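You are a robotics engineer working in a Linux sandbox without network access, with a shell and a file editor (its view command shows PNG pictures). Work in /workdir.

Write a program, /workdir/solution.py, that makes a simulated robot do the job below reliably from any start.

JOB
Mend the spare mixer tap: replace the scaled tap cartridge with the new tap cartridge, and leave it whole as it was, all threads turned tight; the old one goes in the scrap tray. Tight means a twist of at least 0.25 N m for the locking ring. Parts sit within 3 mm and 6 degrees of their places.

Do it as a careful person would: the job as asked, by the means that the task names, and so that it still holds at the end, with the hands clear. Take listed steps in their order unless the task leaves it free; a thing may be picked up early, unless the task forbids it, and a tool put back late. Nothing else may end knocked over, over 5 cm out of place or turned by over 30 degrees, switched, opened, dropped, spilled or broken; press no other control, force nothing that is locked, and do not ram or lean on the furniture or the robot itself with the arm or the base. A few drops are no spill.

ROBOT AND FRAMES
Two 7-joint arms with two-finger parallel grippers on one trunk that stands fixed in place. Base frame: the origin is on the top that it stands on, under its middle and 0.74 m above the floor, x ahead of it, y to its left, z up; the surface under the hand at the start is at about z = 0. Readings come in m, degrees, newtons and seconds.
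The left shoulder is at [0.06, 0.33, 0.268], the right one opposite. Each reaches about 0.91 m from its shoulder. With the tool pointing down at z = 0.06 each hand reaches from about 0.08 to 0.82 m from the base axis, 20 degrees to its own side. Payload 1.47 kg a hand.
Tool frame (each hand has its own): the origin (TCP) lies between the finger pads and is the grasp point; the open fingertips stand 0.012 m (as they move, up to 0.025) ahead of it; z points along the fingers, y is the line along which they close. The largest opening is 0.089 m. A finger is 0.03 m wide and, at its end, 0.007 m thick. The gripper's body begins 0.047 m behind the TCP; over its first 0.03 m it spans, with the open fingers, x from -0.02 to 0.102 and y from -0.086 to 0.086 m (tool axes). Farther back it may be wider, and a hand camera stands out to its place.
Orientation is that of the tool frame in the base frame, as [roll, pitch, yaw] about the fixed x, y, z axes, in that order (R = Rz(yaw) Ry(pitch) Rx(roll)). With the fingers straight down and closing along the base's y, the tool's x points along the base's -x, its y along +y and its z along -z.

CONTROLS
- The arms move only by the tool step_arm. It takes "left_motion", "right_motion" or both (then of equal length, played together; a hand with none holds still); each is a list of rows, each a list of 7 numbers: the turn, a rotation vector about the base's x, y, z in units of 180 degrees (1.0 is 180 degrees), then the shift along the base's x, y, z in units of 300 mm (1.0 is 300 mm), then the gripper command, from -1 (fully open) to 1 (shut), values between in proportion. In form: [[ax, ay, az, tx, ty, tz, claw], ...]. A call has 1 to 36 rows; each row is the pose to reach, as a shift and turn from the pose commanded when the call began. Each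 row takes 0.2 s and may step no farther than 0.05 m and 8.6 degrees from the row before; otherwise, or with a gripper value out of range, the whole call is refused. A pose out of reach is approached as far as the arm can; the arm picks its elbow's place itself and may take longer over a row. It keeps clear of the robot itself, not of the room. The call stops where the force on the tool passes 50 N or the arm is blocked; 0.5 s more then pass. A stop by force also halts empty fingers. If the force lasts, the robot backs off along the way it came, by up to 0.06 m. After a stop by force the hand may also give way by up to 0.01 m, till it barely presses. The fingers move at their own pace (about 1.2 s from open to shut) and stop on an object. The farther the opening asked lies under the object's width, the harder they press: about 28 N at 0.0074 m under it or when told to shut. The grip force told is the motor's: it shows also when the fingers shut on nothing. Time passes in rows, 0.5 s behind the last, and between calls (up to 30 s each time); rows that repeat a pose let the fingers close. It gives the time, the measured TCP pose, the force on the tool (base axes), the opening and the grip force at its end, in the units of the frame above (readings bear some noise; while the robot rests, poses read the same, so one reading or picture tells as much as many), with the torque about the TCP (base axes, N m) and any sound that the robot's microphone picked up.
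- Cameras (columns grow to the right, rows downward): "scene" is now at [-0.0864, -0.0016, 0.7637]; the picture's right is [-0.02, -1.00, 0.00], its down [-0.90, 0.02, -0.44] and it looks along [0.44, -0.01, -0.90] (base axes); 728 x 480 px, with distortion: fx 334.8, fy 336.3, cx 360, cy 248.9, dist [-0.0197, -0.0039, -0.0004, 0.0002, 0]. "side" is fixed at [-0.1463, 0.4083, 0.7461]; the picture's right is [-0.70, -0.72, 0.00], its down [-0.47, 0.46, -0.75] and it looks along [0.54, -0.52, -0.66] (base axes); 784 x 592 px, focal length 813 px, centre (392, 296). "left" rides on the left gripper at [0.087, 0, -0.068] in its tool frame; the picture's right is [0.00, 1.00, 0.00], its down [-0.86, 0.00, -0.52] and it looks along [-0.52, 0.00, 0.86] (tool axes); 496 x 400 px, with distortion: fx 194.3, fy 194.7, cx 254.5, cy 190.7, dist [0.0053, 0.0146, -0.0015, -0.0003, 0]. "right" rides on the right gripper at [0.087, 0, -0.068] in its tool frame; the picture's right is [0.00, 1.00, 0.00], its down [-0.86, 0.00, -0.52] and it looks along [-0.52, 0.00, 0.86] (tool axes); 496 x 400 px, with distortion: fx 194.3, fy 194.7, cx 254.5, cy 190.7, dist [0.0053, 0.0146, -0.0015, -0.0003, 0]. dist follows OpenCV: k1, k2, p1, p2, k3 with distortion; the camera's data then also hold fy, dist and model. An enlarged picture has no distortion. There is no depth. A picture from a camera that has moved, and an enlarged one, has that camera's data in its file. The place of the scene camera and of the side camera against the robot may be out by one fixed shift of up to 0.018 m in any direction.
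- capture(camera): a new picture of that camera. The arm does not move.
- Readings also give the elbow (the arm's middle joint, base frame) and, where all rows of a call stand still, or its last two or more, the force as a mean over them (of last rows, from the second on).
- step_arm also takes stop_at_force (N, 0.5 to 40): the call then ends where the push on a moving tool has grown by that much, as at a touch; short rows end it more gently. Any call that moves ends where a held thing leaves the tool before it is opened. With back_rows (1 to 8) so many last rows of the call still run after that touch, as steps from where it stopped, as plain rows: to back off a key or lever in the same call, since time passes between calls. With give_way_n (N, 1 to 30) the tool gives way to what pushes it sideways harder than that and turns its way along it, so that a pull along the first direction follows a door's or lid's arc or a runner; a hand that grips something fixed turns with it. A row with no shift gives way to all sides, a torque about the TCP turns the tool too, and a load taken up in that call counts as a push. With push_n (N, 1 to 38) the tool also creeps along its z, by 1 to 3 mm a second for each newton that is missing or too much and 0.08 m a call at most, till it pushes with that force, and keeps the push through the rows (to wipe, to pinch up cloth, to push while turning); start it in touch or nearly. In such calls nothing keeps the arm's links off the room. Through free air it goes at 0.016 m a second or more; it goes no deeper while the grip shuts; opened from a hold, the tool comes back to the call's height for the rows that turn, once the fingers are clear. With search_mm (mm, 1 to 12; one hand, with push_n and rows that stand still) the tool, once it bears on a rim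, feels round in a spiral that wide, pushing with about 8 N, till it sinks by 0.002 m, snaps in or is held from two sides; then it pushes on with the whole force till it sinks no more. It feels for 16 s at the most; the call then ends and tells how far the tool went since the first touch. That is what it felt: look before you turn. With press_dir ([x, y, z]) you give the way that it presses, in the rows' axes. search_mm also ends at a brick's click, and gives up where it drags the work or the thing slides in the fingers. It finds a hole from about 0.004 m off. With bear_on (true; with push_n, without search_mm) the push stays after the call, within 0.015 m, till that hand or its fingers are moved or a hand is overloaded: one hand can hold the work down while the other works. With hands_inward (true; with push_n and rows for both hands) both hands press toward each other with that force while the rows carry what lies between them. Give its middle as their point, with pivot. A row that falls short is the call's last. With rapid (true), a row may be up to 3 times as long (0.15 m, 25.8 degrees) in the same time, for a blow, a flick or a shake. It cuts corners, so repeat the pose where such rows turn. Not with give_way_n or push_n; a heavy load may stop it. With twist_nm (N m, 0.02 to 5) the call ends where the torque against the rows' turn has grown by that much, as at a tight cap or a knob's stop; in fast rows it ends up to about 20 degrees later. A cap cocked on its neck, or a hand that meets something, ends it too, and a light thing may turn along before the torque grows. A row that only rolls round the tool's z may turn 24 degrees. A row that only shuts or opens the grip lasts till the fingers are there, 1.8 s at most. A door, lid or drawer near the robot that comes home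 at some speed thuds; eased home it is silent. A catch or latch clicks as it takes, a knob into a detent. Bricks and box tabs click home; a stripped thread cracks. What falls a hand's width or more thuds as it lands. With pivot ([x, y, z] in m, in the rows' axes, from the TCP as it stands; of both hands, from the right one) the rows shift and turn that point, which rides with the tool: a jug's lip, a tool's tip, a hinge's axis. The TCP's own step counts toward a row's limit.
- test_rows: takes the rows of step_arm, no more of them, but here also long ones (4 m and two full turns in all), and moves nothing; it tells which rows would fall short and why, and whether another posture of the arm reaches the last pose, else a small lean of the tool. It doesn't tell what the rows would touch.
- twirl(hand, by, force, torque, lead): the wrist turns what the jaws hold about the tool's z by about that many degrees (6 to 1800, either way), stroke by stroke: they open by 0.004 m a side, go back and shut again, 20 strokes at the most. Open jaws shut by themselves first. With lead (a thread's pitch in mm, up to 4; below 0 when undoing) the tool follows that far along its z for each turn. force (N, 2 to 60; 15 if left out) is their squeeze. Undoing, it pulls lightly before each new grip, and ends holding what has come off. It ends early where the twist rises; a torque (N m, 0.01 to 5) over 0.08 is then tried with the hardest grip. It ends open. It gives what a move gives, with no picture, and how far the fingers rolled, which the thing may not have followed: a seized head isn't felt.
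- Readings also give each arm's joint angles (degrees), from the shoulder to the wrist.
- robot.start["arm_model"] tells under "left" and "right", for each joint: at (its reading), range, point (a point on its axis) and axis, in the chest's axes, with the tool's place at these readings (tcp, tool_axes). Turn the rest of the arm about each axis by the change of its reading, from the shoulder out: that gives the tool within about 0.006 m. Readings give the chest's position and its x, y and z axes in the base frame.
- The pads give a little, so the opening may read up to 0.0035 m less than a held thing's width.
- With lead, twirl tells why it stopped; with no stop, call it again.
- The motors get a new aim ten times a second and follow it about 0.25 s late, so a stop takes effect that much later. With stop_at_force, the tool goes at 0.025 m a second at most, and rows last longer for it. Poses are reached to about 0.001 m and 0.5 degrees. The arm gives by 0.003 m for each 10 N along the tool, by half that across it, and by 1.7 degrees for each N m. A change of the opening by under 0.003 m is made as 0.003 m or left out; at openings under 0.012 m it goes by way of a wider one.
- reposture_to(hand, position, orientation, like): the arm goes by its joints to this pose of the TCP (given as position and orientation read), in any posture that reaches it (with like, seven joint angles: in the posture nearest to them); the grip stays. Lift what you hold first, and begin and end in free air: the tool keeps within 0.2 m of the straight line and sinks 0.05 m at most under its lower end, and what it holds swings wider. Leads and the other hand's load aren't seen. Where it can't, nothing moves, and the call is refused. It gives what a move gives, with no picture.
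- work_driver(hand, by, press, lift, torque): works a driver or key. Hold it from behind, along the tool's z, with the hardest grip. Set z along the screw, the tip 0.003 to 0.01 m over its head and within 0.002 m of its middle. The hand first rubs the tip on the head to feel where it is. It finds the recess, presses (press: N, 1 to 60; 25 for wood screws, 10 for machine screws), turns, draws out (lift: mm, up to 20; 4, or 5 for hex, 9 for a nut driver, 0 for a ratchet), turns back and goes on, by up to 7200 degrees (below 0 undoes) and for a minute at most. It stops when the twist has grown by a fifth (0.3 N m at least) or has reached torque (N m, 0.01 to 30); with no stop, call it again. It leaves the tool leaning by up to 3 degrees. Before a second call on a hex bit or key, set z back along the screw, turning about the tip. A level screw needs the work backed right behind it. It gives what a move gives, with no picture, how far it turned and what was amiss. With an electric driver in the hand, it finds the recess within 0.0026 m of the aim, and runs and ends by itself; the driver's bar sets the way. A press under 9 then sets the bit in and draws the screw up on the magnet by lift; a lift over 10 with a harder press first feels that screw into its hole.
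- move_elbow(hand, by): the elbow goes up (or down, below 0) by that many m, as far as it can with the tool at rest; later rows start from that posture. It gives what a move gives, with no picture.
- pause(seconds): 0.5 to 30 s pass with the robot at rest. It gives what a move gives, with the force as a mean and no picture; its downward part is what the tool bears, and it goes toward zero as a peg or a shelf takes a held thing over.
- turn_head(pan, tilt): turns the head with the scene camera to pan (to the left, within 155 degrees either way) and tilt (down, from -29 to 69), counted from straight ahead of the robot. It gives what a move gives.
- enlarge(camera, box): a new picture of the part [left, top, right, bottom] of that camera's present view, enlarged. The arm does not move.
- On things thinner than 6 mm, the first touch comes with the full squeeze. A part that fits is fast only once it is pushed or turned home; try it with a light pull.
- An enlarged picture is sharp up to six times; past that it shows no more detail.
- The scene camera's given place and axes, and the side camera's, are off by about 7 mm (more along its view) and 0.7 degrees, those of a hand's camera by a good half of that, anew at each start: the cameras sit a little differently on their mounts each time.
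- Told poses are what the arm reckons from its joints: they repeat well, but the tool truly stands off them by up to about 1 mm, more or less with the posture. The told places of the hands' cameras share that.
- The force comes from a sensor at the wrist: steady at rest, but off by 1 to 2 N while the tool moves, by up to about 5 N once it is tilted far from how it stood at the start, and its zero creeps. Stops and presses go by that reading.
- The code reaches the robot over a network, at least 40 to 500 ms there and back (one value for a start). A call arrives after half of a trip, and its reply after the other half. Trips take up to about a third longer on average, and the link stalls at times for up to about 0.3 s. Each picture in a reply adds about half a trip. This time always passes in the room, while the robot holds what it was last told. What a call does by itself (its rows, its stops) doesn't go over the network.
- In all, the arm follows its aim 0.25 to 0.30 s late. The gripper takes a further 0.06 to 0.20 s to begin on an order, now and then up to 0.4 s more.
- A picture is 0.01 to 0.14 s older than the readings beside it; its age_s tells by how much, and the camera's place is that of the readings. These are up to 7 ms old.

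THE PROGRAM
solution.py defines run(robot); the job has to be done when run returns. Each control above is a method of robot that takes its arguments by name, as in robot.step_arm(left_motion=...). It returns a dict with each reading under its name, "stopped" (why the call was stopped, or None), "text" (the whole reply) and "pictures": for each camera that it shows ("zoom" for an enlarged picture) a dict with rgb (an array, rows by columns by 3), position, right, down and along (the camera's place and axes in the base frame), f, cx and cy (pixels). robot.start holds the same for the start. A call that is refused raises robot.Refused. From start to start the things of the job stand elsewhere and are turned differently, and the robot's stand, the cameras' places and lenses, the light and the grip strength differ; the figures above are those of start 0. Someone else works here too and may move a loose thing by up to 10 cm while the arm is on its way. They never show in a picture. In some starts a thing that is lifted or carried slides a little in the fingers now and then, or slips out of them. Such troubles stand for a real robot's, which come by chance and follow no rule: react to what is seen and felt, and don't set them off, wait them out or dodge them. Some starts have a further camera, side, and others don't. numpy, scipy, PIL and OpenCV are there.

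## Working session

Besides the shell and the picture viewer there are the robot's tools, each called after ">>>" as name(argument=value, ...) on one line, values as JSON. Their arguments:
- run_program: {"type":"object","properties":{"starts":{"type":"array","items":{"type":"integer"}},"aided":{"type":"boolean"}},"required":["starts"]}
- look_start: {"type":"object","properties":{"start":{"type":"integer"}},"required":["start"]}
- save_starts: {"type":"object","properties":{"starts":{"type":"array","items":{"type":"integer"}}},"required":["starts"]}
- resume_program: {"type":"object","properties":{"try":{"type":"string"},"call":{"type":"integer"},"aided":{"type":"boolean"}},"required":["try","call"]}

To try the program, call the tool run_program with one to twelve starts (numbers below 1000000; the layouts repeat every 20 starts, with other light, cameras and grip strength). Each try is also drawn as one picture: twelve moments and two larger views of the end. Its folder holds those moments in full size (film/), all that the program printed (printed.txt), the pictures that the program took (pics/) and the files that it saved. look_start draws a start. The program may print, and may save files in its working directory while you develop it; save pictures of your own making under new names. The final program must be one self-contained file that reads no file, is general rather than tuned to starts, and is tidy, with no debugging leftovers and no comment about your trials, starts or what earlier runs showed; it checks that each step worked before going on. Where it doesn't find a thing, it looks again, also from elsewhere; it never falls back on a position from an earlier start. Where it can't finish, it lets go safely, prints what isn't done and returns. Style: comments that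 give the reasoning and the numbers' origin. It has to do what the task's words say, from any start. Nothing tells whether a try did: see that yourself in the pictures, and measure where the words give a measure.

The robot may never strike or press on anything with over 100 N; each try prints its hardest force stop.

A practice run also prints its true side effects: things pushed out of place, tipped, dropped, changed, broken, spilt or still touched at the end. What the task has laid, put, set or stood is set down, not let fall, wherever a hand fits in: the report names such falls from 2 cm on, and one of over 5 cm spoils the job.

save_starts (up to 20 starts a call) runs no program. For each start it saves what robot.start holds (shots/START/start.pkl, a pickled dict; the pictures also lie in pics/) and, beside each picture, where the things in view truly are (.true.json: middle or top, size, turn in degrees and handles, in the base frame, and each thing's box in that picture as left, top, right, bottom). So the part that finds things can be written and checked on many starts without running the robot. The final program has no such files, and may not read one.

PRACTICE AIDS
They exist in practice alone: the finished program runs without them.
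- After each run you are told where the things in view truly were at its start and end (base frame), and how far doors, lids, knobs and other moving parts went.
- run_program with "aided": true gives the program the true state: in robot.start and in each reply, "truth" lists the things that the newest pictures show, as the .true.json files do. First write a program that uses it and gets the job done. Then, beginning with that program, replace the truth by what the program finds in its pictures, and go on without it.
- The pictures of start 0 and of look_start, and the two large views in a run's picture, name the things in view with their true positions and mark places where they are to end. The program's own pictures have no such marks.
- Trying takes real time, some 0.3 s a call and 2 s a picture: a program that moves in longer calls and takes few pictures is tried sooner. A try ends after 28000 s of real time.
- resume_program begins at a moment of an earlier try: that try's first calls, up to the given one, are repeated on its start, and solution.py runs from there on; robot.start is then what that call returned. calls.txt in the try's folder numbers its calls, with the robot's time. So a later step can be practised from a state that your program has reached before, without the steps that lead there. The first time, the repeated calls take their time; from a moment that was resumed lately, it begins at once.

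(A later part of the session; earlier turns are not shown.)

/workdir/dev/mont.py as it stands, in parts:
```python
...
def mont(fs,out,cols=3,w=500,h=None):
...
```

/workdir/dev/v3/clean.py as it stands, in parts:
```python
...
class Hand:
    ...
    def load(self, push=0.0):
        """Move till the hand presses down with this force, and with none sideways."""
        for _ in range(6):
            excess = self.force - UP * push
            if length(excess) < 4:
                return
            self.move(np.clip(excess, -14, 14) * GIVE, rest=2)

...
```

```bash
cd /workdir/dev/v3; python3 brief.py 034 | cut -c1-220
```

```text
034_start100 
  D new ; 63:F(340,221,4/0)=T(338,223,42/0) ; ok ; 
  D tap ; 143:F(434,89,61/128)=T(376,-29,17/90) ; 147:tap handle is not where it was ; 154:F(342,-41,22/90)=T(376,-29,17/90) ; hand_ ; 193:F(381,138,0/0)=T(362,111,16/0) ; ok ; 
  D dome ; 266:F(247,86,147/17)=T(248,84,160/17) ; ok ; 
  D locking ; 383:F(56,-67,0/0)=T(53,-64,9/0) ; ok ; 
  D scaled ; 494:F(446,-22,18/90)=T(452,-57,17/90) ; 514:F(445,-36,17/90)=T(450,-71,17/90) ; hand_ ; 557:F(402,148,0/0)=T(401,150,38/0) ; ok
034_start101 
  D new ; 63:F(433,287,36/114)=T(467,274,19/114) ; hand_ ; 101:F(439,102,0/0)=T(439,101,38/0) ; ok ; 
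  D tap ; 178:F(446,20,22/90)=T(471,-10,17/90) ; 218:F(149,20,0/0)=T(166,-10,16/0) ; 242:F(380,309,4/0)=T(381,343,20/0) ; ok ; 
  D dome ; 323:F(299,128,158/40)=T(296,119,168/39) ; 370:F(360,320,4/0)=T(360,320,18/0) ; 382:dome cover is not where it was ; 389:F(409,372,4/0)=T(410,372,18/0) ; ok ; 
  D locking ; 491:F(300,130,150/22)=T(301,127,159/24) ; ok ; 
  D scaled ; 592:F(486,31,18/90)=T(454,48,17/90) ; hand_ ; 619:F(406,110,17/90)=T(440,128,17/90) ; 661:F(439,131,0/0)=T(439,131,38/0) ; ok
034_start103 
  D new ; 65:F(309,370,21/90)=T(321,334,23/87) ; hand_ ; 102:F(429,-170,0/0)=T(430,-170,38/0) ; 122:F(411,392,0/0)=T(411,392,38/0) ; ok ; 
  D tap ; 205:F(403,183,31/180)=T(402,149,16/180) ; nudge ; 214:tap handle lay where no hand could gri ; 230:F(403,182,31/180)=T(402,149,16/180) ; FAIL ; 
  D dome ; 391:F(fit)=T(318,180,149/0) ; ok ; 
  D locking ; 490:F(319,182,150/29)=T(315,178,159/23) ; ok ; 
  D scaled ; 584:F(191,94,17/90)=T(222,116,17/90) ; hand_ ; 628:F(210,71,0/0)=T(210,71,38/0) ; ok
034_start105 
  D new ; 63:F(362,249,22/90)=T(330,268,21/90) ; hand_ ; 107:F(399,40,0/0)=T(400,40,38/0) ; ok ; 
  D tap ; 182:F(150,12,0/0)=T(144,45,16/0) ; 204:F(139,-59,0/0)=T(123,-88,16/0) ; 231:F(140,-60,0/0)=T(123,-89,16/0) ; 256:F(140,-59,0/0)=T(123,-89,16/0) ; 281:F(139,-60,0/0)=T(122,-89,16/0) ; 308:tap handle could not be
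  D dome ; 365:F(264,72,145/17)=T(264,76,159/17) ; ok ; 
  D locking ; 471:F(264,73,149/25)=T(260,74,159/24) ; ok ; 
  D scaled ; 706:F(58,26,54/132)=T(59,49,38/0) ; nudge ; 715:scaled cartridge lay where no hand cou ; 723:F(43,52,0/0)=T(43,52,38/0) ; 749:F(510,-120,0/0)=T(510,-120,38/0) ; ok
034_start106 
  D new ; 64:F(369,257,22/90)=T(331,256,21/90) ; 68:new cartridge is not where it was ; 75:F(421,348,21/90)=T(421,310,21/90) ; hand_ ; 103:F(233,92,18/90)=T(270,91,17/90) ; 142:F(281,61,0/0)=T(280,59,38/0) ; ok ; 
  D tap ; 220:F(313,66,31/180)=T(283,51,16/180) ; 259:F(270,89,0/0)=T(270,122,16/0) ; ok ; 
  D dome ; 332:F(408,120,146/17)=T(403,120,159/17) ; ok ; 
  D locking ; 446:F(fit)=T(407,120,152/0) ; ok ; ok
034_start108 
  D new ; 63:F(399,165,18/90)=T(390,129,17/90) ; 80:F(384,176,18/90)=T(375,140,17/90) ; 107:F(129,-60,0/0)=T(129,-59,38/0) ; ok ; 
  D tap ; 217:F(292,74,79/93)=T(515,-36,42/37) ; 221:tap handle is not where it was ; 271:F(297,87,106/96)=T(515,-36,42/37) ; 335:F(300,80,107/97)=T(515,-36,42/37) ; 441:F(630,317,24/84)=T(515,-36,42/37) ; nudge ; 485:F(
034_start111 
  D new ; 62:F(315,153,18/90)=T(312,115,17/90) ; 93:F(309,39,0/0)=T(309,39,38/0) ; ok ; 
  D tap ; 176:F(351,84,0/0)=T(335,115,16/0) ; 200:F(391,-11,0/0)=T(374,-40,16/0) ; ok ; 
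  D dome ; 276:F(178,85,140/6)=T(177,84,154/6) ; ok ; 
  D locking ; 388:F(177,85,150/27)=T(177,89,159/26) ; 438:F(351,430,0/0)=T(351,430,9/0) ; ok ; 
  D scaled ; 673:F(152,65,107/159)=T(197,85,168/68) ; nudge ; 675:scaled cartridge lay where no hand cou ; 823:F(237,170,21/99)=T(197,85,168/68) ; 978:F(380,-135,74/180)=T(197,85,168/68) ; 1122:F(314,77,58/153)=T(197,85,
034_start114 
  D new ; 64:F(384,166,22/78)=T(413,141,29/77) ; hand_ ; 105:F(141,-29,0/0)=T(141,-30,38/0) ; ok ; 
  D tap ; 189:F(414,83,27/93)=T(420,43,17/90) ; 212:right hand met something on its way ; 262:F(339,202,4/0)=T(322,230,20/0) ; ok ; 
  D dome ; 384:F(387,51,23/71)=T(312,25,168/39) ; nudge ; 394:dome cover lay where no hand could gri ; 455:F(312,16,159/40)=T(312,25,168/39) ; ok ; 
  D locking ; 551:F(fit)=T(312,12,152/0) ; ok ; 
  D scaled ; 631:F(314,15,141/18)=T(307,5,176/18) ; 692:F(490,369,0/0)=T(490,369,38/0) ; ok
034_start117 
  D new ; 63:F(350,167,4/0)=T(350,166,42/0) ; ok ; 
  D tap ; 174:F(428,-209,28/62)=T(453,-204,21/134) ; 186:tap handle is not where it was ; 297:F(105,570,11/90)=T(453,-204,21/134) ; 322:F(267,583,11/86)=T(453,-204,21/134) ; 330:fingers missed tap handle ; 355:F(349,584,
  D dome ; 530:F(273,-25,157/39)=T(264,-28,169/39) ; ok ; 
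  D locking ; 668:F(462,26,24/90)=T(457,19,24/90) ; nudge ; 670:locking ring lay where no hand could g ; 693:F(462,27,24/90)=T(457,19,24/90) ; FAIL ; 
  D scaled ; 788:F(169,120,18/90)=T(138,141,17/90) ; hand_ ; 830:F(420,-70,0/0)=T(420,-70,38/0) ; ok
034_start119 
  D new ; 61:F(408,276,22/90)=T(399,312,21/90) ; 79:F(398,258,22/90)=T(393,295,21/90) ; 105:F(350,249,4/0)=T(350,250,42/0) ; ok ; 
  D tap ; 195:F(374,72,19/90)=T(345,59,39/89) ; hand_ ; 221:F(346,254,26/90)=T(340,218,24/88) ; 261:F(440,131,0/0)=T(407,131,16/0) ; 265:tap handle is not where it was ; 272:F(468,67,0/0)=T(436,66,16/0) ; ok ; 
  D dome ; 345:F(264,68,146/17)=T(263,71,159/16) ; ok ; 
  D locking ; 445:F(fit)=T(265,68,152/0) ; ok ; 
  D scaled ; 578:F(278,67,154/71)=T(243,70,167/71) ; 634:F(342,440,0/0)=T(342,440,38/0) ; ok
```

```bash
cd /workdir/dev/v3; cat mock.py; cat /workdir/dev/mont.py; R=/workdir/runs/034_start103; ls $R | head -20; awk '/^ *205 |^ *20[0-9] /,/^ *240 /' $R/log.txt | grep -v '^ *\. ' | cut -c1-200 | head -70
```

```text
import os; os.environ['OMP_NUM_THREADS']='1'
import pickle,glob,sys,time
exec(open('/workdir/dev/v3/clean.py').read())
os.makedirs('/tmp/mock',exist_ok=True); os.chdir('/tmp/mock')
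exec(open('/workdir/dev/v3/harness.py').read())
class Fake:
    class Refused(Exception): pass
    def __init__(s):
        s.start=pickle.load(open(sorted(glob.glob('/workdir/shots/*/start.pkl'))[0],'rb')); s.r=dict(s.start,text='',stopped=None); s.job=None
    def step_arm(s,**k):
        r=s.r=dict(s.r,stopped=None)
        for h in ('left','right'):
            if h+'_motion' in k:
                row=np.array(k[h+'_motion'][-1]); arm=getattr(s.job,h)
                R=turn(row[:3],180)@Rotation.from_euler('xyz',r[h+'_orientation'],degrees=True).as_matrix()
                sh=row[3:6]*0.3
                if k.get('stop_at_force')==3: sh=sh*20/32; r['stopped']='touch'
                r[h+'_orientation']=Rotation.from_matrix(R).as_euler('xyz',degrees=True).tolist(); r[h+'_position']=(r[h+'_position']+sh).tolist()
                g=(1-row[6])/2*OPEN; r[h+'_finger_gap']=round(g,4) if g>0 else (0.0228 if h=='right' and s.job.way_out else arm.grip.width)
                q=list(r[h+'_joint angles']); q[6]=arm.side*arm.roll(Pose(R,np.array(r[h+'_position']))); r[h+'_joint angles']=q
        return r
    def test_rows(s,**k): return dict(text='every row is in reach')
    def pause(s,**k): return s.r
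    move_elbow=reposture_to=pause
def P(t): return None if t is None else Pose(*t)
def make(state=None):
    rb=Fake(); _J.clear(); job=rb.job=Job(rb); sc=job.scene
    job.scout.measure_in_hand=lambda: True
    job.scout.measure_loose=lambda p: sc.loose[p]
    job.scout.measure_spout=job.scout.measure_tap=lambda: None
    job.scout.measure_tray=lambda t: None
    job.scout.measure_on_tap=lambda p: sc.tap.shifted(UP*p.seat)
    if state:
        G=globals(); sc.tap=P(state['tap']); sc.fitted=[G[n] for n in state['fitted']]; sc.loose={G[n]:P(t) for n,t in state['loose'].items()}; sc.around={G[n]:P(t) for n,t in state['around'].items()}; job.bench=state['bench']
    return job
if __name__=='__main__':
    cases=[(HANDLE,Pose(turn(heading(-173+90),155.8)@turn(UP,0),np.array([.4167,.0739,.0615]))),(DOME,Pose(turn(AHEAD,180),np.array([.543,.349,.028]))),(NEW,Pose(turn(heading(65+90),90),np.array([.3475,.240,.0215]))),
       (RING,RING.shape.resting(turn(AHEAD,90)).shifted(np.array([.25,.17,0]))),(HANDLE,HANDLE.shape.resting(turn(AHEAD,90)).shifted(np.array([.22,.15,0]))),(RING,Pose(turn(AHEAD,14),np.array([.3295,.085,.150]))),(RING,upright(np.array([.22,.15,0])))]
    cases[0]=(HANDLE,Pose(turn(UP,-10)@turn(LEFT,24.2)@turn(AHEAD,180),np.array([.4167,.0739,.0615])))
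    for part,pose in cases:
        job=make(); sc=job.scene; sc.tap=upright(np.array([.3295,.085,0]),-85); sc.fitted=[OLD]
        sc.around.update({PARTS_TRAY:upright(np.array([.357,.3,0]),8.5),SCRAP_TRAY:upright(np.array([.35,-.22,0]),79),LEAFLET:upright(np.array([.51,0,0]),-95)})
        pl=grid(np.array([.3,.15,0]),.3,.01); job.bench=(pl,np.full(len(pl),0.2)); job.clear_view()
        sc.loose={part:pose}; t=time.time(); _log('=====',part.name)
        try: job.fetch(part); job.bring(part); job.wind_up()
        except (Mishap,Failed) as e: print('ERR',e)
        print(part.name,f'{time.time()-t:.1f}s')
import cv2,numpy as np,sys,glob
def mont(fs,out,cols=3,w=500,h=None):
    ims=[cv2.imread(f) if isinstance(f,str) else f for f in fs]
    h=h or int(max(i.shape[0]*w/i.shape[1] for i in ims))
    cells=[]
    for f,i in zip(fs,ims):
        k=min(w/i.shape[1],h/i.shape[0]); i=cv2.resize(i,None,fx=k,fy=k,interpolation=cv2.INTER_AREA if k<1 else cv2.INTER_CUBIC)
        o=np.zeros((h,w,3),np.uint8); o[:i.shape[0],:i.shape[1]]=i[:h,:w]
        if isinstance(f,str): cv2.putText(o,'/'.join(f.split('/')[-3::2])[:-4],(3,14),0,0.45,(0,255,255),1)
        cells.append(o)
    while len(cells)%cols: cells.append(np.zeros_like(cells[0]))
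    cv2.imwrite(out,np.vstack([np.hstack(cells[i:i+cols]) for i in range(0,len(cells),cols)]))
if __name__=='__main__':
    mont(sys.argv[3:],'/workdir/pics/a.png',int(sys.argv[1]),int(sys.argv[2]))
calls.txt
film
film.png
log.txt
pics
printed.txt
raw0007.pkl
raw0007.png
raw0008.pkl
raw0008.png
raw0009.pkl
raw0009.png
raw0010.pkl
raw0010.png
raw0011.pkl
raw0011.png
raw0012.pkl
raw0012.png
raw0013.pkl
raw0013.png
    204 examine(tap handle,(402.5,182.0,31.0|-88.7,180.0))
      ~ v0205 search <(401.4,182.4,34.5|-89.5,178.4) s=0.59> 2nd 0.41 13.9s
      ~ v0205 search <(401.4,182.5,34.3|-89.5,178.7) s=0.58> 2nd 0.40 1.1s
      ~ v0205 search <(402.9,183.1,31.0|-90.4,180.0) s=0.59> 2nd 0.25 0.1s
      -> <(402.9,183.1,31.0|-90.4,180.0) s=0.59>
    ->  FOUND tap handle (402.9,183.1,31.0|-90.4,180.0)
205 fetch(tap handle)
  205 pick_up(tap handle)
    205 let_tap_go()
    205 l.choose([38],Room,0.065)
    207 r.choose([38],Room,0.065)
    207 nudge(tap handle)
      207 l.choose([<(377.6,72.2,69.2|75.0,170.0) w=0 use=2 c=0.10>,<(377.6,72.2,69.2|-105.0,170.0) w=0 use=2 c=0.10>],Room,0.065)
        -> <(377.6,72.2,69.2|-105.0,170.0) w=0 use=2 c=0.10>
    !! 214 Mishap: the tap handle lay where no hand could grip it | at (405.0,135.0,133.2|-104.8,170.3) gap 0.0
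214 regroup(tap handle)
  215 l.get_clear()
  216 let_tap_go()
  216 r.get_clear()
  216 find_part(tap handle,[0.403, 0.183, 0.031])
    216 find_tap()
      216 seek(tap,Shape,[11],[0.32, 0.18, 0.0],0.27,0.006)
        ~ v0220 search <(316.8,179.6,0.0|-81.4,0.0) s=0.52> 2nd 0.35 1.7s
        ~ v0221 refine <(317.2,180.1,0.0|-81.7,0.0) s=0.56>
        -> (317.2,180.1,0.0|-81.7,0.0)
      ->  (317.2,180.1,0.0|-81.7,0.0)
    224 examine_tap(tap handle)
      ~ v0225 search <(308.2,169.8,165.8|-43.4,17.1) s=0.20> 2nd 0.20 16.0s
      ~ v0225 search <(307.5,169.6,159.6|40.0,2.9) s=0.21> 2nd 0.17 1.3s
      ~ v0225 search <(312.0,177.5,159.8|-69.1,0.0) s=0.11> 2nd 0.06 1.4s
      -> [<(307.5,169.6,159.6|40.0,2.9) s=0.21>,False]
    ~ v0229 search <(403.2,181.4,31.0|-89.7,180.0) s=0.75> 2nd 0.42 8.6s
    229 examine(tap handle,(403.2,181.4,31.0|-89.7,180.0))
      ~ v0230 search <(402.0,181.3,36.4|-90.1,178.4) s=0.62> 2nd 0.61 15.1s
      ~ v0230 search <(402.9,182.5,29.9|-158.8,170.2) s=0.61> 2nd 0.60 1.3s
      ~ v0230 search <(402.8,182.4,31.0|-89.1,180.0) s=0.57> 2nd 0.00 0.1s
      -> <(402.8,182.4,31.0|-89.1,180.0) s=0.57>
    ->  FOUND tap handle (402.8,182.4,31.0|-89.1,180.0)
230 fetch(tap handle)
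  230 pick_up(tap handle)
    230 let_tap_go()
    230 l.choose([40],Room,0.065)
    232 r.choose([40],Room,0.065)
    232 nudge(tap handle)
      232 l.choose([<(377.6,71.8,69.2|75.0,170.0) w=0 use=2 c=0.10>,<(377.6,71.8,69.2|-105.0,170.0) w=0 use=2 c=0.10>],Room,0.065)
        -> <(377.6,71.8,69.2|-105.0,170.0) w=0 use=2 c=0.10>
    !! 239 Mishap: the tap handle lay where no hand could grip it | at (406.2,134.8,132.5|-105.0,169.9) gap 0.0
239 regroup(tap handle)
  240 l.get_clear()
```

```bash
cd /workdir/dev/v3; R=/workdir/runs/034_start103; sed -n '/^    207 nudge/,/214 regroup/p' $R/log.txt | cut -c1-200 | head -30; ls $R/v02[0-3]*.jpg; python3 ../mont.py 2 700 $R/v0204.jpg $R/v0205.jpg $R/v0220.jpg $R/v0229.jpg
```

```text
    207 nudge(tap handle)
      207 l.choose([<(377.6,72.2,69.2|75.0,170.0) w=0 use=2 c=0.10>,<(377.6,72.2,69.2|-105.0,170.0) w=0 use=2 c=0.10>],Room,0.065)
        . 209 l (388.6,68.0,248.9|-105.3,169.5) F=[-0.6, 0.3, -0.1] T=0.02 g=0.018 t=492.2 q=[56, -2, -19, 114, 3, 78, -69]
        -> <(377.6,72.2,69.2|-105.0,170.0) w=0 use=2 c=0.10>
      . 210 l (388.9,69.9,133.7|-104.8,170.3) F=[-0.6, 0.2, -0.2] T=0.01 g=0.0 t=494.1 q=[54, 4, -18, 127, 6, 58, -72]
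      . 211 l (377.2,72.2,69.5|-104.8,170.2) F=[-0.5, 0.0, -0.1] T=0.02 g=0.0 t=497.9 q=[59, 10, -21, 132, 10, 47, -75]
      . 212 l (396.6,144.7,70.0|-104.8,170.3) F=[-0.6, 0.1, 0.0] T=0.00 g=0.0 t=502.6 q=[53, 7, -25, 137, 7, 46, -82]
      . 213 l (394.5,137.6,69.6|-104.9,170.3) F=[-0.7, 0.4, -0.1] T=0.02 g=0.0 t=503.7 q=[53, 7, -24, 137, 7, 46, -82]
      . 214 l (405.0,135.0,133.2|-104.8,170.3) F=[-0.5, 0.2, -0.1] T=0.01 g=0.0 t=505.5 q=[53, 1, -24, 132, 3, 58, -78]
    !! 214 Mishap: the tap handle lay where no hand could grip it | at (405.0,135.0,133.2|-104.8,170.3) gap 0.0
214 regroup(tap handle)
/workdir/runs/034_start103/v0200.jpg
/workdir/runs/034_start103/v0204.jpg
/workdir/runs/034_start103/v0205.jpg
/workdir/runs/034_start103/v0220.jpg
/workdir/runs/034_start103/v0221.jpg
/workdir/runs/034_start103/v0225.jpg
/workdir/runs/034_start103/v0229.jpg
/workdir/runs/034_start103/v0230.jpg
```

View /workdir/pics/a.png

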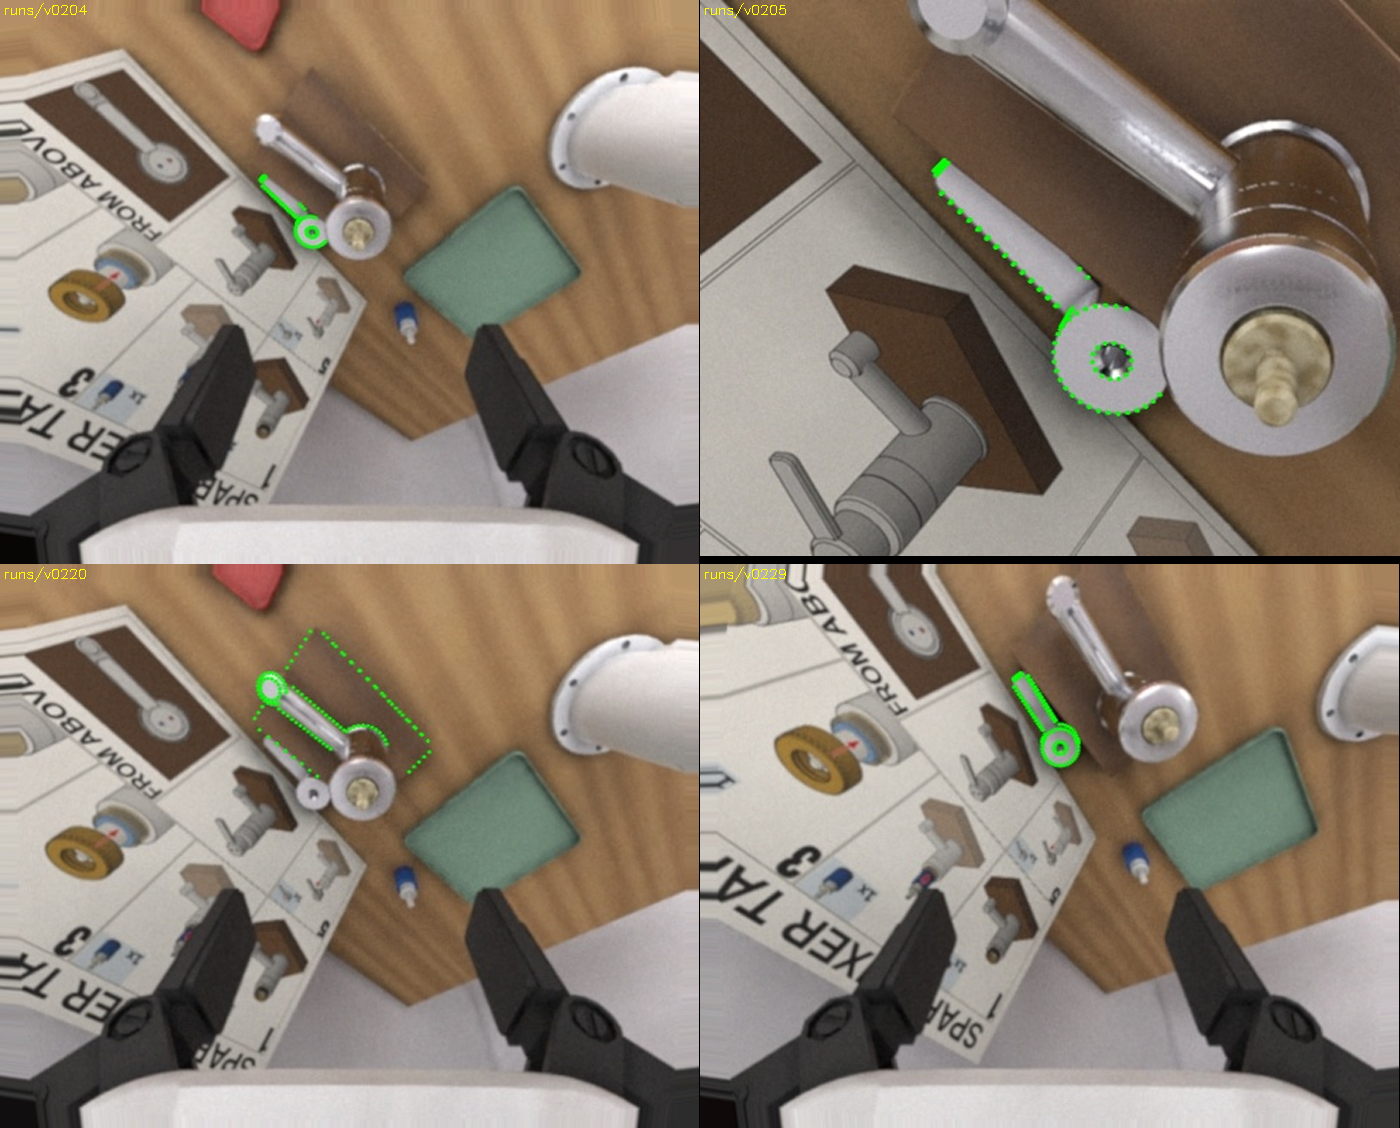

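```bash
cd /workdir/dev/v3; R=/workdir/runs/034_start105; sed -n '/^182 fetch/,/^ *256 /p' $R/log.txt | grep -v '^ *\. ' | cut -c1-200 | head -60
```

```text
182 fetch(tap handle)
  182 pick_up(tap handle)
    182 let_tap_go()
    182 l.choose([328],Room,0.065)
      -> <(139.6,71.1,34.6|-79.8,180.0) w=20 use=1 c=1.18>
    185 measure_loose(tap handle)
      ~ v0186 search <(148.7,12.9,0.0|100.1,0.0) s=0.82> 2nd 0.21 0.4s
      -> (148.7,12.9,0.0|100.1,0.0)
    186 l.close_on(tap handle,(148.7,12.9,0.0|100.1,0.0),<(138.1,72.0,34.6|-79.9,180.0) w=20 use=1 c=1.18>)
  189 set_down(left,[900],[900],True)
    189 measure_in_hand()
      ~ v0190 search <(149.4,13.3,214.6|100.8,0.7) s=0.77> 2nd 0.00 0.5s
      ~ v0190 refine <(149.4,13.3,214.6|100.8,0.7) s=0.77>
      -> True (148.7,13.7,214.8|100.1,0.1)
    190 l.choose([10800],Room)
      -> <(110.2,-110.8,35.0|60.1,179.7) w=20 use=1 c=0.22>
    # 194 step_arm ["stopped in row 12 (left hand): the force on the tool changed by as much as was asked; the commanded pose now lies on the row's line, as far along as t"]
    194 measure_in_hand()
      ~ v0195 search <(139.0,-58.1,-0.6|-119.4,0.7) s=0.91> 2nd 0.00 0.5s
      ~ v0195 refine <(139.0,-58.1,-0.6|-119.4,0.7) s=0.91>
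      -> True (140.1,-58.8,-0.6|-119.4,0.7)
    195 l.let_go()
    197 find_part(tap handle,[0.14, -0.06, 0.0])
      ~ v0203 search <(138.5,-59.5,0.0|-119.8,0.0) s=0.53> 2nd 0.46 10.5s
      203 examine(tap handle,(138.5,-59.5,0.0|-119.8,0.0))
        ~ v0204 search <(139.1,-59.0,-0.7|-119.6,0.3) s=0.72> 2nd 0.62 13.3s
        ~ v0204 search <(139.1,-59.0,-0.6|-119.7,0.3) s=0.72> 2nd 0.00 1.3s
        ~ v0204 search <(139.1,-59.0,0.0|-119.6,0.0) s=0.72> 2nd 0.20 0.2s
        -> <(139.1,-59.0,0.0|-119.6,0.0) s=0.72>
      ->  FOUND tap handle (139.1,-59.0,0.0|-119.6,0.0)
  204 pick_up(tap handle)
    204 let_tap_go()
    204 l.choose([409],Room,0.065)
      # 205 test_rows ['left hand would fall short: row 8, 9 (row 8: the arm would meet the other arm; short by 0.145 m and 0.0 degrees; another posture of the arm reaches th']
      -> <(109.4,-111.1,34.6|60.4,180.0) w=20 use=1 c=1.18>
    209 measure_loose(tap handle)
      ~ v0210 search <(139.0,-58.3,0.0|-119.5,0.0) s=0.84> 2nd 0.25 0.4s
      -> (139.0,-58.3,0.0|-119.5,0.0)
    210 l.close_on(tap handle,(139.0,-58.3,0.0|-119.5,0.0),<(109.4,-110.5,34.6|60.5,180.0) w=20 use=1 c=1.18>)
  216 set_down(left,[900],[900],True)
    216 measure_in_hand()
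      ~ v0217 search <(138.8,-57.3,214.2|-119.2,0.6) s=0.80> 2nd 0.00 0.4s
      ~ v0217 refine <(138.8,-57.3,214.2|-119.2,0.6) s=0.80>
      -> True (139.6,-58.0,215.1|-119.5,0.0)
    217 l.choose([10800],Room)
      -> <(110.0,-111.9,34.8|60.0,179.9) w=20 use=1 c=0.22>
    # 221 step_arm ["stopped in row 12 (left hand): the force on the tool changed by as much as was asked; the commanded pose now lies on the row's line, as far along as t"]
    221 measure_in_hand()
      ~ v0222 search <(139.6,-59.0,-0.4|-119.7,1.0) s=0.88> 2nd 0.00 0.4s
      ~ v0222 refine <(139.6,-59.0,-0.4|-119.7,1.0) s=0.88>
      -> True (140.6,-60.0,0.1|-120.0,0.3)
    222 l.let_go()
    224 find_part(tap handle,[0.14, -0.06, -0.0])
      ~ v0230 search <(139.3,-60.5,0.0|-119.8,0.0) s=0.53> 2nd 0.45 9.8s
      230 examine(tap handle,(139.3,-60.5,0.0|-119.8,0.0))
        ~ v0231 search <(140.1,-60.0,-0.6|-119.9,0.3) s=0.72> 2nd 0.56 11.1s
        ~ v0231 search <(140.1,-59.9,-0.6|-119.8,0.2) s=0.73> 2nd 0.00 1.1s
        ~ v0231 search <(140.1,-59.9,0.0|-119.8,0.0) s=0.73> 2nd 0.00 0.1s
        -> <(140.1,-59.9,0.0|-119.8,0.0) s=0.73>
      ->  FOUND tap handle (140.1,-59.9,0.0|-119.8,0.0)
```

```bash
cd /workdir/dev/v3; R=/workdir/runs/034_start108; sed -n '/^DROP tap/,/FOUND/p' $R/log.txt | grep -v '^ *\. ' | cut -c1-150 | head -120
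```

```text
DROP tap handle from 0.135
# 156 step_arm ['heard: thud, thud']
157 regroup(tap handle)
  158 l.get_clear()
    158 l.let_go()
  160 let_tap_go()
  170 r.get_clear()
  170 find_part(tap handle,[0.264, 0.085, 0.335])
    170 find_tap()
      170 seek(tap,Shape,[11],[0.256, 0.084, 0.0],0.27,0.006)
        ~ v0175 search <(253.6,81.5,0.0|-75.3,0.0) s=0.50> 2nd 0.47 1.8s
        ~ v0176 refine <(256.0,82.2,0.0|-76.7,0.0) s=0.56>
        -> (256.0,82.2,0.0|-76.7,0.0)
      ->  (256.0,82.2,0.0|-76.7,0.0)
    179 examine_tap(tap handle)
      ~ v0180 search <(256.7,83.9,174.1|122.1,56.0) s=0.17> 2nd 0.16 16.5s
      ~ v0180 search <(257.0,85.3,170.3|-88.6,53.2) s=0.19> 2nd 0.14 1.7s
      ~ v0180 search <(254.4,78.5,161.7|-72.4,0.0) s=0.06> 2nd 0.00 1.6s
      -> [<(257.0,85.3,170.3|-88.6,53.2) s=0.19>,False]
    ~ v0184 search <(260.8,211.3,25.9|93.0,90.0) s=0.16> 2nd 0.15 13.0s
    184 examine(tap handle,(260.8,211.3,25.9|93.0,90.0))
      ~ v0185 search <(259.7,245.5,29.2|93.9,98.6) s=0.18> 2nd 0.17 14.7s
      ~ v0185 search <(260.1,238.7,27.8|59.6,97.9) s=0.20> 2nd 0.19 1.4s
      ~ v0185 search <(262.4,237.8,26.3|92.7,90.0) s=0.11> 2nd 0.11 0.2s
      -> <(259.4,247.6,31.1|91.9,98.5) s=0.19>
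    ~ v0190 search <(292.0,63.9,58.9|101.6,90.0) s=0.26> 2nd 0.26 12.9s
    190 examine(tap handle,(292.0,63.9,58.9|101.6,90.0))
      ~ v0191 search <(287.2,82.6,24.7|99.1,94.0) s=0.32> 2nd 0.29 13.9s
      ~ v0191 search <(294.8,56.2,48.2|-84.5,93.7) s=0.43> 2nd 0.36 1.3s
      ~ v0191 search <(299.4,58.6,59.3|102.1,90.0) s=0.17> 2nd 0.16 0.1s
      -> <(294.6,59.5,58.7|99.8,94.5) s=0.29>
    191 examine(tap handle,(284.4,101.2,58.9|-76.5,90.0))
      ~ v0192 search <(296.9,50.4,60.7|-79.2,92.9) s=0.35> 2nd 0.32 12.6s
      ~ v0192 search <(289.6,85.9,79.6|105.7,92.8) s=0.35> 2nd 0.00 1.0s
      ~ v0192 search <(299.2,59.7,59.3|102.8,90.0) s=0.17> 2nd 0.15 0.1s
      -> <(289.6,85.9,79.6|105.7,92.8) s=0.35>
    192 examine(tap handle,(301.2,213.4,25.9|0.5,90.0))
      ~ v0193 search <(387.4,216.4,20.8|-178.5,94.2) s=0.20> 2nd 0.19 13.5s
      ~ v0193 search <(386.0,216.4,20.2|129.3,94.4) s=0.27> 2nd 0.22 1.1s
      ~ v0193 search <(386.5,216.7,26.3|-177.7,90.0) s=0.16> 2nd 0.15 0.1s
      -> <(387.4,216.4,20.8|-178.5,94.2) s=0.20>
    193 examine(tap handle,(272.8,34.8,58.9|101.9,90.0))
      ~ v0194 search <(292.0,70.5,58.2|-80.5,94.0) s=0.36> 2nd 0.34 16.2s
      ~ v0194 search <(293.4,67.7,69.1|-132.4,93.5) s=0.42> 2nd 0.35 1.5s
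      ~ v0194 search <(299.6,57.1,59.3|102.9,90.0) s=0.16> 2nd 0.00 0.2s
      -> <(292.3,74.5,78.8|105.9,92.8) s=0.35>
    ~ v0198 search <(209.4,277.0,21.9|-85.2,90.0) s=0.18> 2nd 0.17 10.9s
    198 examine(tap handle,(209.4,277.0,21.9|-85.2,90.0))
      ~ v0199 search <(264.0,315.6,19.2|-87.0,77.6) s=0.17> 2nd 0.17 13.6s
      ~ v0199 search <(263.5,323.3,18.9|-103.9,76.2) s=0.18> 2nd 0.18 1.2s
      ~ v0199 search <(268.5,320.2,26.3|-93.0,90.0) s=0.10> 2nd 0.10 0.1s
      -> <(264.0,318.1,19.7|-88.2,77.4) s=0.18>
    199 examine(tap handle,(130.5,220.6,21.9|64.7,90.0))
      ~ v0200 search <(105.7,266.8,62.7|148.5,132.2) s=0.28> 2nd 0.28 11.4s
      ~ v0200 search <(102.3,264.3,63.4|134.6,131.0) s=0.30> 2nd 0.26 1.2s
      ~ v0200 search <(136.4,245.8,22.3|125.6,90.0) s=0.02> 2nd 0.00 0.1s
      -> <(102.3,264.3,63.4|134.6,131.0) s=0.30>
    200 examine(tap handle,(281.9,88.4,58.9|-71.4,90.0))
      ~ v0201 search <(255.5,83.2,76.0|-81.4,147.0) s=0.13> 2nd 0.00 13.3s
      -> <None s=0.00>
    201 examine(tap handle,(220.5,147.0,21.9|92.8,90.0))
      ~ v0202 search <(223.8,137.3,50.4|90.2,103.5) s=0.22> 2nd 0.12 9.4s
      ~ v0202 search <(225.8,136.1,62.0|87.1,103.7) s=0.22> 2nd 0.15 0.9s
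      ~ v0202 search <(212.3,145.6,22.3|93.8,90.0) s=0.07> 2nd 0.00 0.1s
      -> <(223.8,137.3,50.4|90.2,103.5) s=0.22>
    202 let_tap_go()
    ~ v0205 search <(621.8,-569.8,21.9|139.6,90.0) s=0.53> 2nd 0.52 33.3s
    208 examine(tap handle,(621.8,-569.8,21.9|139.6,90.0))
      ~ v0209 search <None s=0.00> 2nd 0.00 0.0s
      -> <None s=0.00>
    212 examine(tap handle,(529.3,-570.6,21.9|-38.5,90.0))
      ~ v0213 search <None s=0.00> 2nd 0.00 0.0s
      -> <None s=0.00>
    216 examine(tap handle,(173.3,-363.9,21.9|-86.7,90.0))
      ~ v0217 search <(176.2,-384.0,57.7|103.4,66.2) s=0.04> 2nd 0.03 6.2s
      ~ v0217 search <(170.7,-397.4,44.7|103.8,58.8) s=0.02> 2nd 0.02 0.6s
      ~ v0217 search <(168.5,-411.6,22.3|-94.8,90.0) s=0.01> 2nd 0.00 0.1s
      -> <(172.5,-413.1,39.6|-112.6,71.7) s=0.02>
    ->  FOUND tap handle (292.3,74.5,78.8|105.9,92.8)
```

```bash
cd /workdir/dev/v3; R=/workdir/runs/034_start108; python3 ../mont.py 2 700 $R/v0184.jpg $R/v0190.jpg $R/v0198.jpg $R/v0205.jpg; python3 -c "
import pickle,numpy as np
d=pickle.load(open('$R/raw0205.pkl','rb'))
for k,v in d['truth'].items(): print(k,v.get('centre'),v.get('tilt'),v.get('turn'))
print({k:(np.round(v[1],3),np.round(np.degrees(np.arctan2(v[0][1,0],v[0][0,0])))) for k,v in d['state']['around'].items()})"
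```

```text
spare mixer tap [0.263, 0.054, 0.074] 0 None
new tap cartridge [0.395, 0.033, 0.038] 0 None
dome cover [0.256, 0.083, 0.148] 0 None
tap handle [0.515, -0.036, 0.042] 37 None
parts tray [0.331, 0.284, 0.006] 0 None
leaflet [0.617, 0.12, 0.133] 0 None
scrap tray [0.358, -0.222, 0.006] 0 None
scaled tap cartridge [0.256, 0.083, 0.15] 0 None
locking ring [0.256, 0.083, 0.146] 0 None
{'POSTS': (array([0., 0., 0.]), np.float64(0.0)), 'LEAFLET': (array([0.498, 0.114, 0.   ]), np.float64(-94.0)), 'WALL': (array([0.714, 0.115, 0.   ]), np.float64(1.0)), 'PARTS_TRAY': (array([ 0.333,  0.285, -0.   ]), np.float64(2.0)), 'SCRAP_TRAY': (array([ 0.354, -0.222,  0.   ]), np.float64(85.0))}
```

View /workdir/pics/a.png

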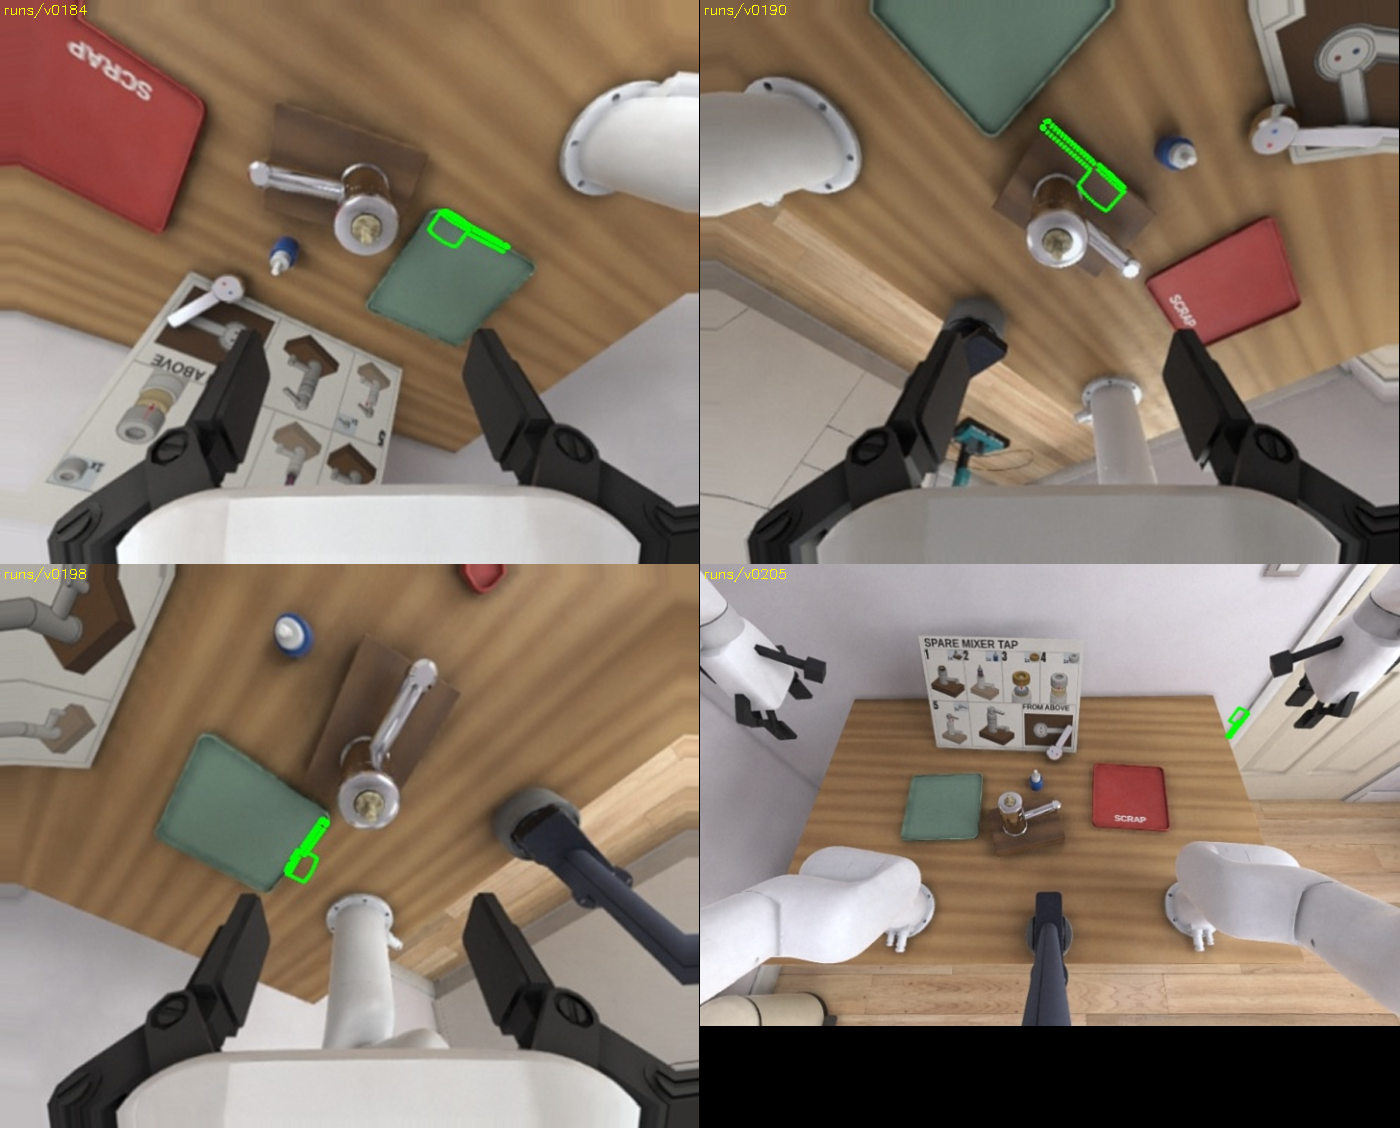

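```bash
cd /workdir/dev/v3; cat > t.py <<'E'
import pickle,glob,numpy as np,cv2,sys
sys.path.insert(0,'..'); from mont import mont
out=[]
for run in sorted(glob.glob('/workdir/runs/034_start*')):
    sc=[]
    for f in sorted(glob.glob(run+'/raw*.pkl')):
        d=pickle.load(open(f,'rb'))
        if d['name']=='scene' and d['f']<400 and abs(d['camera'][0][1,2])<0.1: sc.append((int(f[-8:-4]),f,d))
    ref=[s for s in sc if s[0]<45][-1]; later=[s for s in sc if s[0]>45]
    print(run[-3:],ref[0],[s[0] for s in later], [np.round((s[2]['camera'][1]-ref[2]['camera'][1])*1000,1).tolist() for s in later[:2]])
    for s in later[:1]+later[-1:]:
        a,b=(np.log(cv2.GaussianBlur(cv2.imread(x[1][:-3]+'png').astype(np.float32),(0,0),1)+20) for x in (ref,s))
        df=b-a; m=np.median(df,axis=(0,1)); df=np.linalg.norm(df-m,axis=-1); print('   ',m.round(3),np.percentile(df,[50,75,90]).round(3))
        im=cv2.imread(s[1][:-3]+'png'); im[df>0.12]=(0,255,255); im[df>0.25]=(0,0,255); out.append(im[80:420,100:628])
mont(out[:9],'/workdir/pics/a.png',3,620)
E
python3 t.py; R=/workdir/runs/034_start117; sed -n '/^DROP tap/,/^186 /p' $R/log.txt | grep -v '^ *\. ' | cut -c1-150 | tail -32
```

```text
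100 18 [490] [[0.0, 0.0, 0.0]]
    [0. 0. 0.] [0.008 0.018 0.068]
    [0. 0. 0.] [0.008 0.018 0.068]
101 18 [] []
103 19 [] []
105 18 [596] [[0.0, 0.0, 0.0]]
    [-0.001 -0.001 -0.001] [0.012 0.026 0.078]
    [-0.001 -0.001 -0.001] [0.012 0.026 0.078]
106 18 [] []
108 18 [205, 259, 315, 380, 469, 511, 554] [[0.0, 0.0, 0.0], [0.0, 0.0, 0.0]]
    [0. 0. 0.] [0.013 0.03  0.083]
    [-0.13  -0.13  -0.127] [0.025 0.063 0.391]
111 18 [562, 714, 866, 1013, 1154, 1296, 1436] [[0.0, -0.1, 0.0], [0.0, -0.1, 0.0]]
    [0.001 0.001 0.001] [0.018 0.072 0.279]
    [0.001 0.001 0.   ] [0.024 0.075 0.249]
114 18 [363, 434] [[0.0, 0.0, 0.0], [0.0, 0.0, 0.0]]
    [0. 0. 0.] [0.016 0.049 0.212]
    [0. 0. 0.] [0.015 0.05  0.22 ]
117 18 [157, 220, 397, 664] [[0.0, 0.0, 0.0], [0.0, 0.0, 0.0]]
    [0. 0. 0.] [0.017 0.046 0.161]
    [-0.001 -0.    -0.   ] [0.027 0.089 0.289]
119 18 [] []
    ~ v0157 search <(455.0,-167.3,31.0|-87.9,180.0) s=0.38> 2nd 0.34 31.1s
    160 examine(tap handle,(455.0,-167.3,31.0|-87.9,180.0))
      ~ v0161 search <(445.6,-244.9,44.3|102.5,93.8) s=0.36> 2nd 0.32 8.1s
      -> <None s=0.00>
    164 examine(tap handle,(436.4,-213.9,21.9|-85.6,90.0))
      ~ v0165 search <(444.7,-228.8,20.4|-91.4,89.2) s=0.33> 2nd 0.31 8.9s
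      -> <None s=0.00>
    168 examine(tap handle,(5.1,52.0,21.9|1.9,90.0))
      ~ v0169 search <(45.0,14.1,19.4|175.4,77.5) s=0.18> 2nd 0.16 6.6s
      ~ v0169 search <(69.2,14.8,17.0|149.7,76.7) s=0.27> 2nd 0.27 0.7s
      ~ v0169 search <(44.1,12.7,22.3|174.0,90.0) s=0.08> 2nd 0.06 0.1s
      -> <(45.0,14.1,19.4|175.4,77.5) s=0.18>
    173 examine(tap handle,(691.6,97.4,21.9|86.8,90.0))
      ~ v0174 search <(715.5,178.9,22.7|-60.2,114.3) s=0.45> 2nd 0.42 7.6s
      -> <None s=0.00>
    ->  FOUND tap handle (427.8,-209.2,27.7|-135.1,61.9)
174 fetch(tap handle)
  174 pick_up(tap handle)
    174 let_tap_go()
    174 l.choose([463],Room,0.065)
      -> <(432.5,-212.0,37.5|-27.9,120.8) w=44 use=2 c=2.42>
    179 measure_loose(tap handle)
      ~ v0180 search <(435.4,-231.2,22.3|-142.4,54.8) s=0.43> 2nd 0.37 0.5s
      -> (435.4,-231.2,22.3|-142.4,54.8)
    180 pick_up(tap handle)
      180 let_tap_go()
      180 l.choose([437],Room,0.065)
        -> <(436.1,-229.7,47.4|85.2,144.5) w=31 use=2 c=3.76>
      185 measure_loose(tap handle)
        ~ v0186 search <(440.9,-214.5,16.2|-179.7,50.3) s=0.29> 2nd 0.27 0.5s
        !! 186 Mishap: the tap handle is not where it was | at (399.1,-223.7,100.9|85.2,144.7) gap 0.0484
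186 regroup(tap handle)
```

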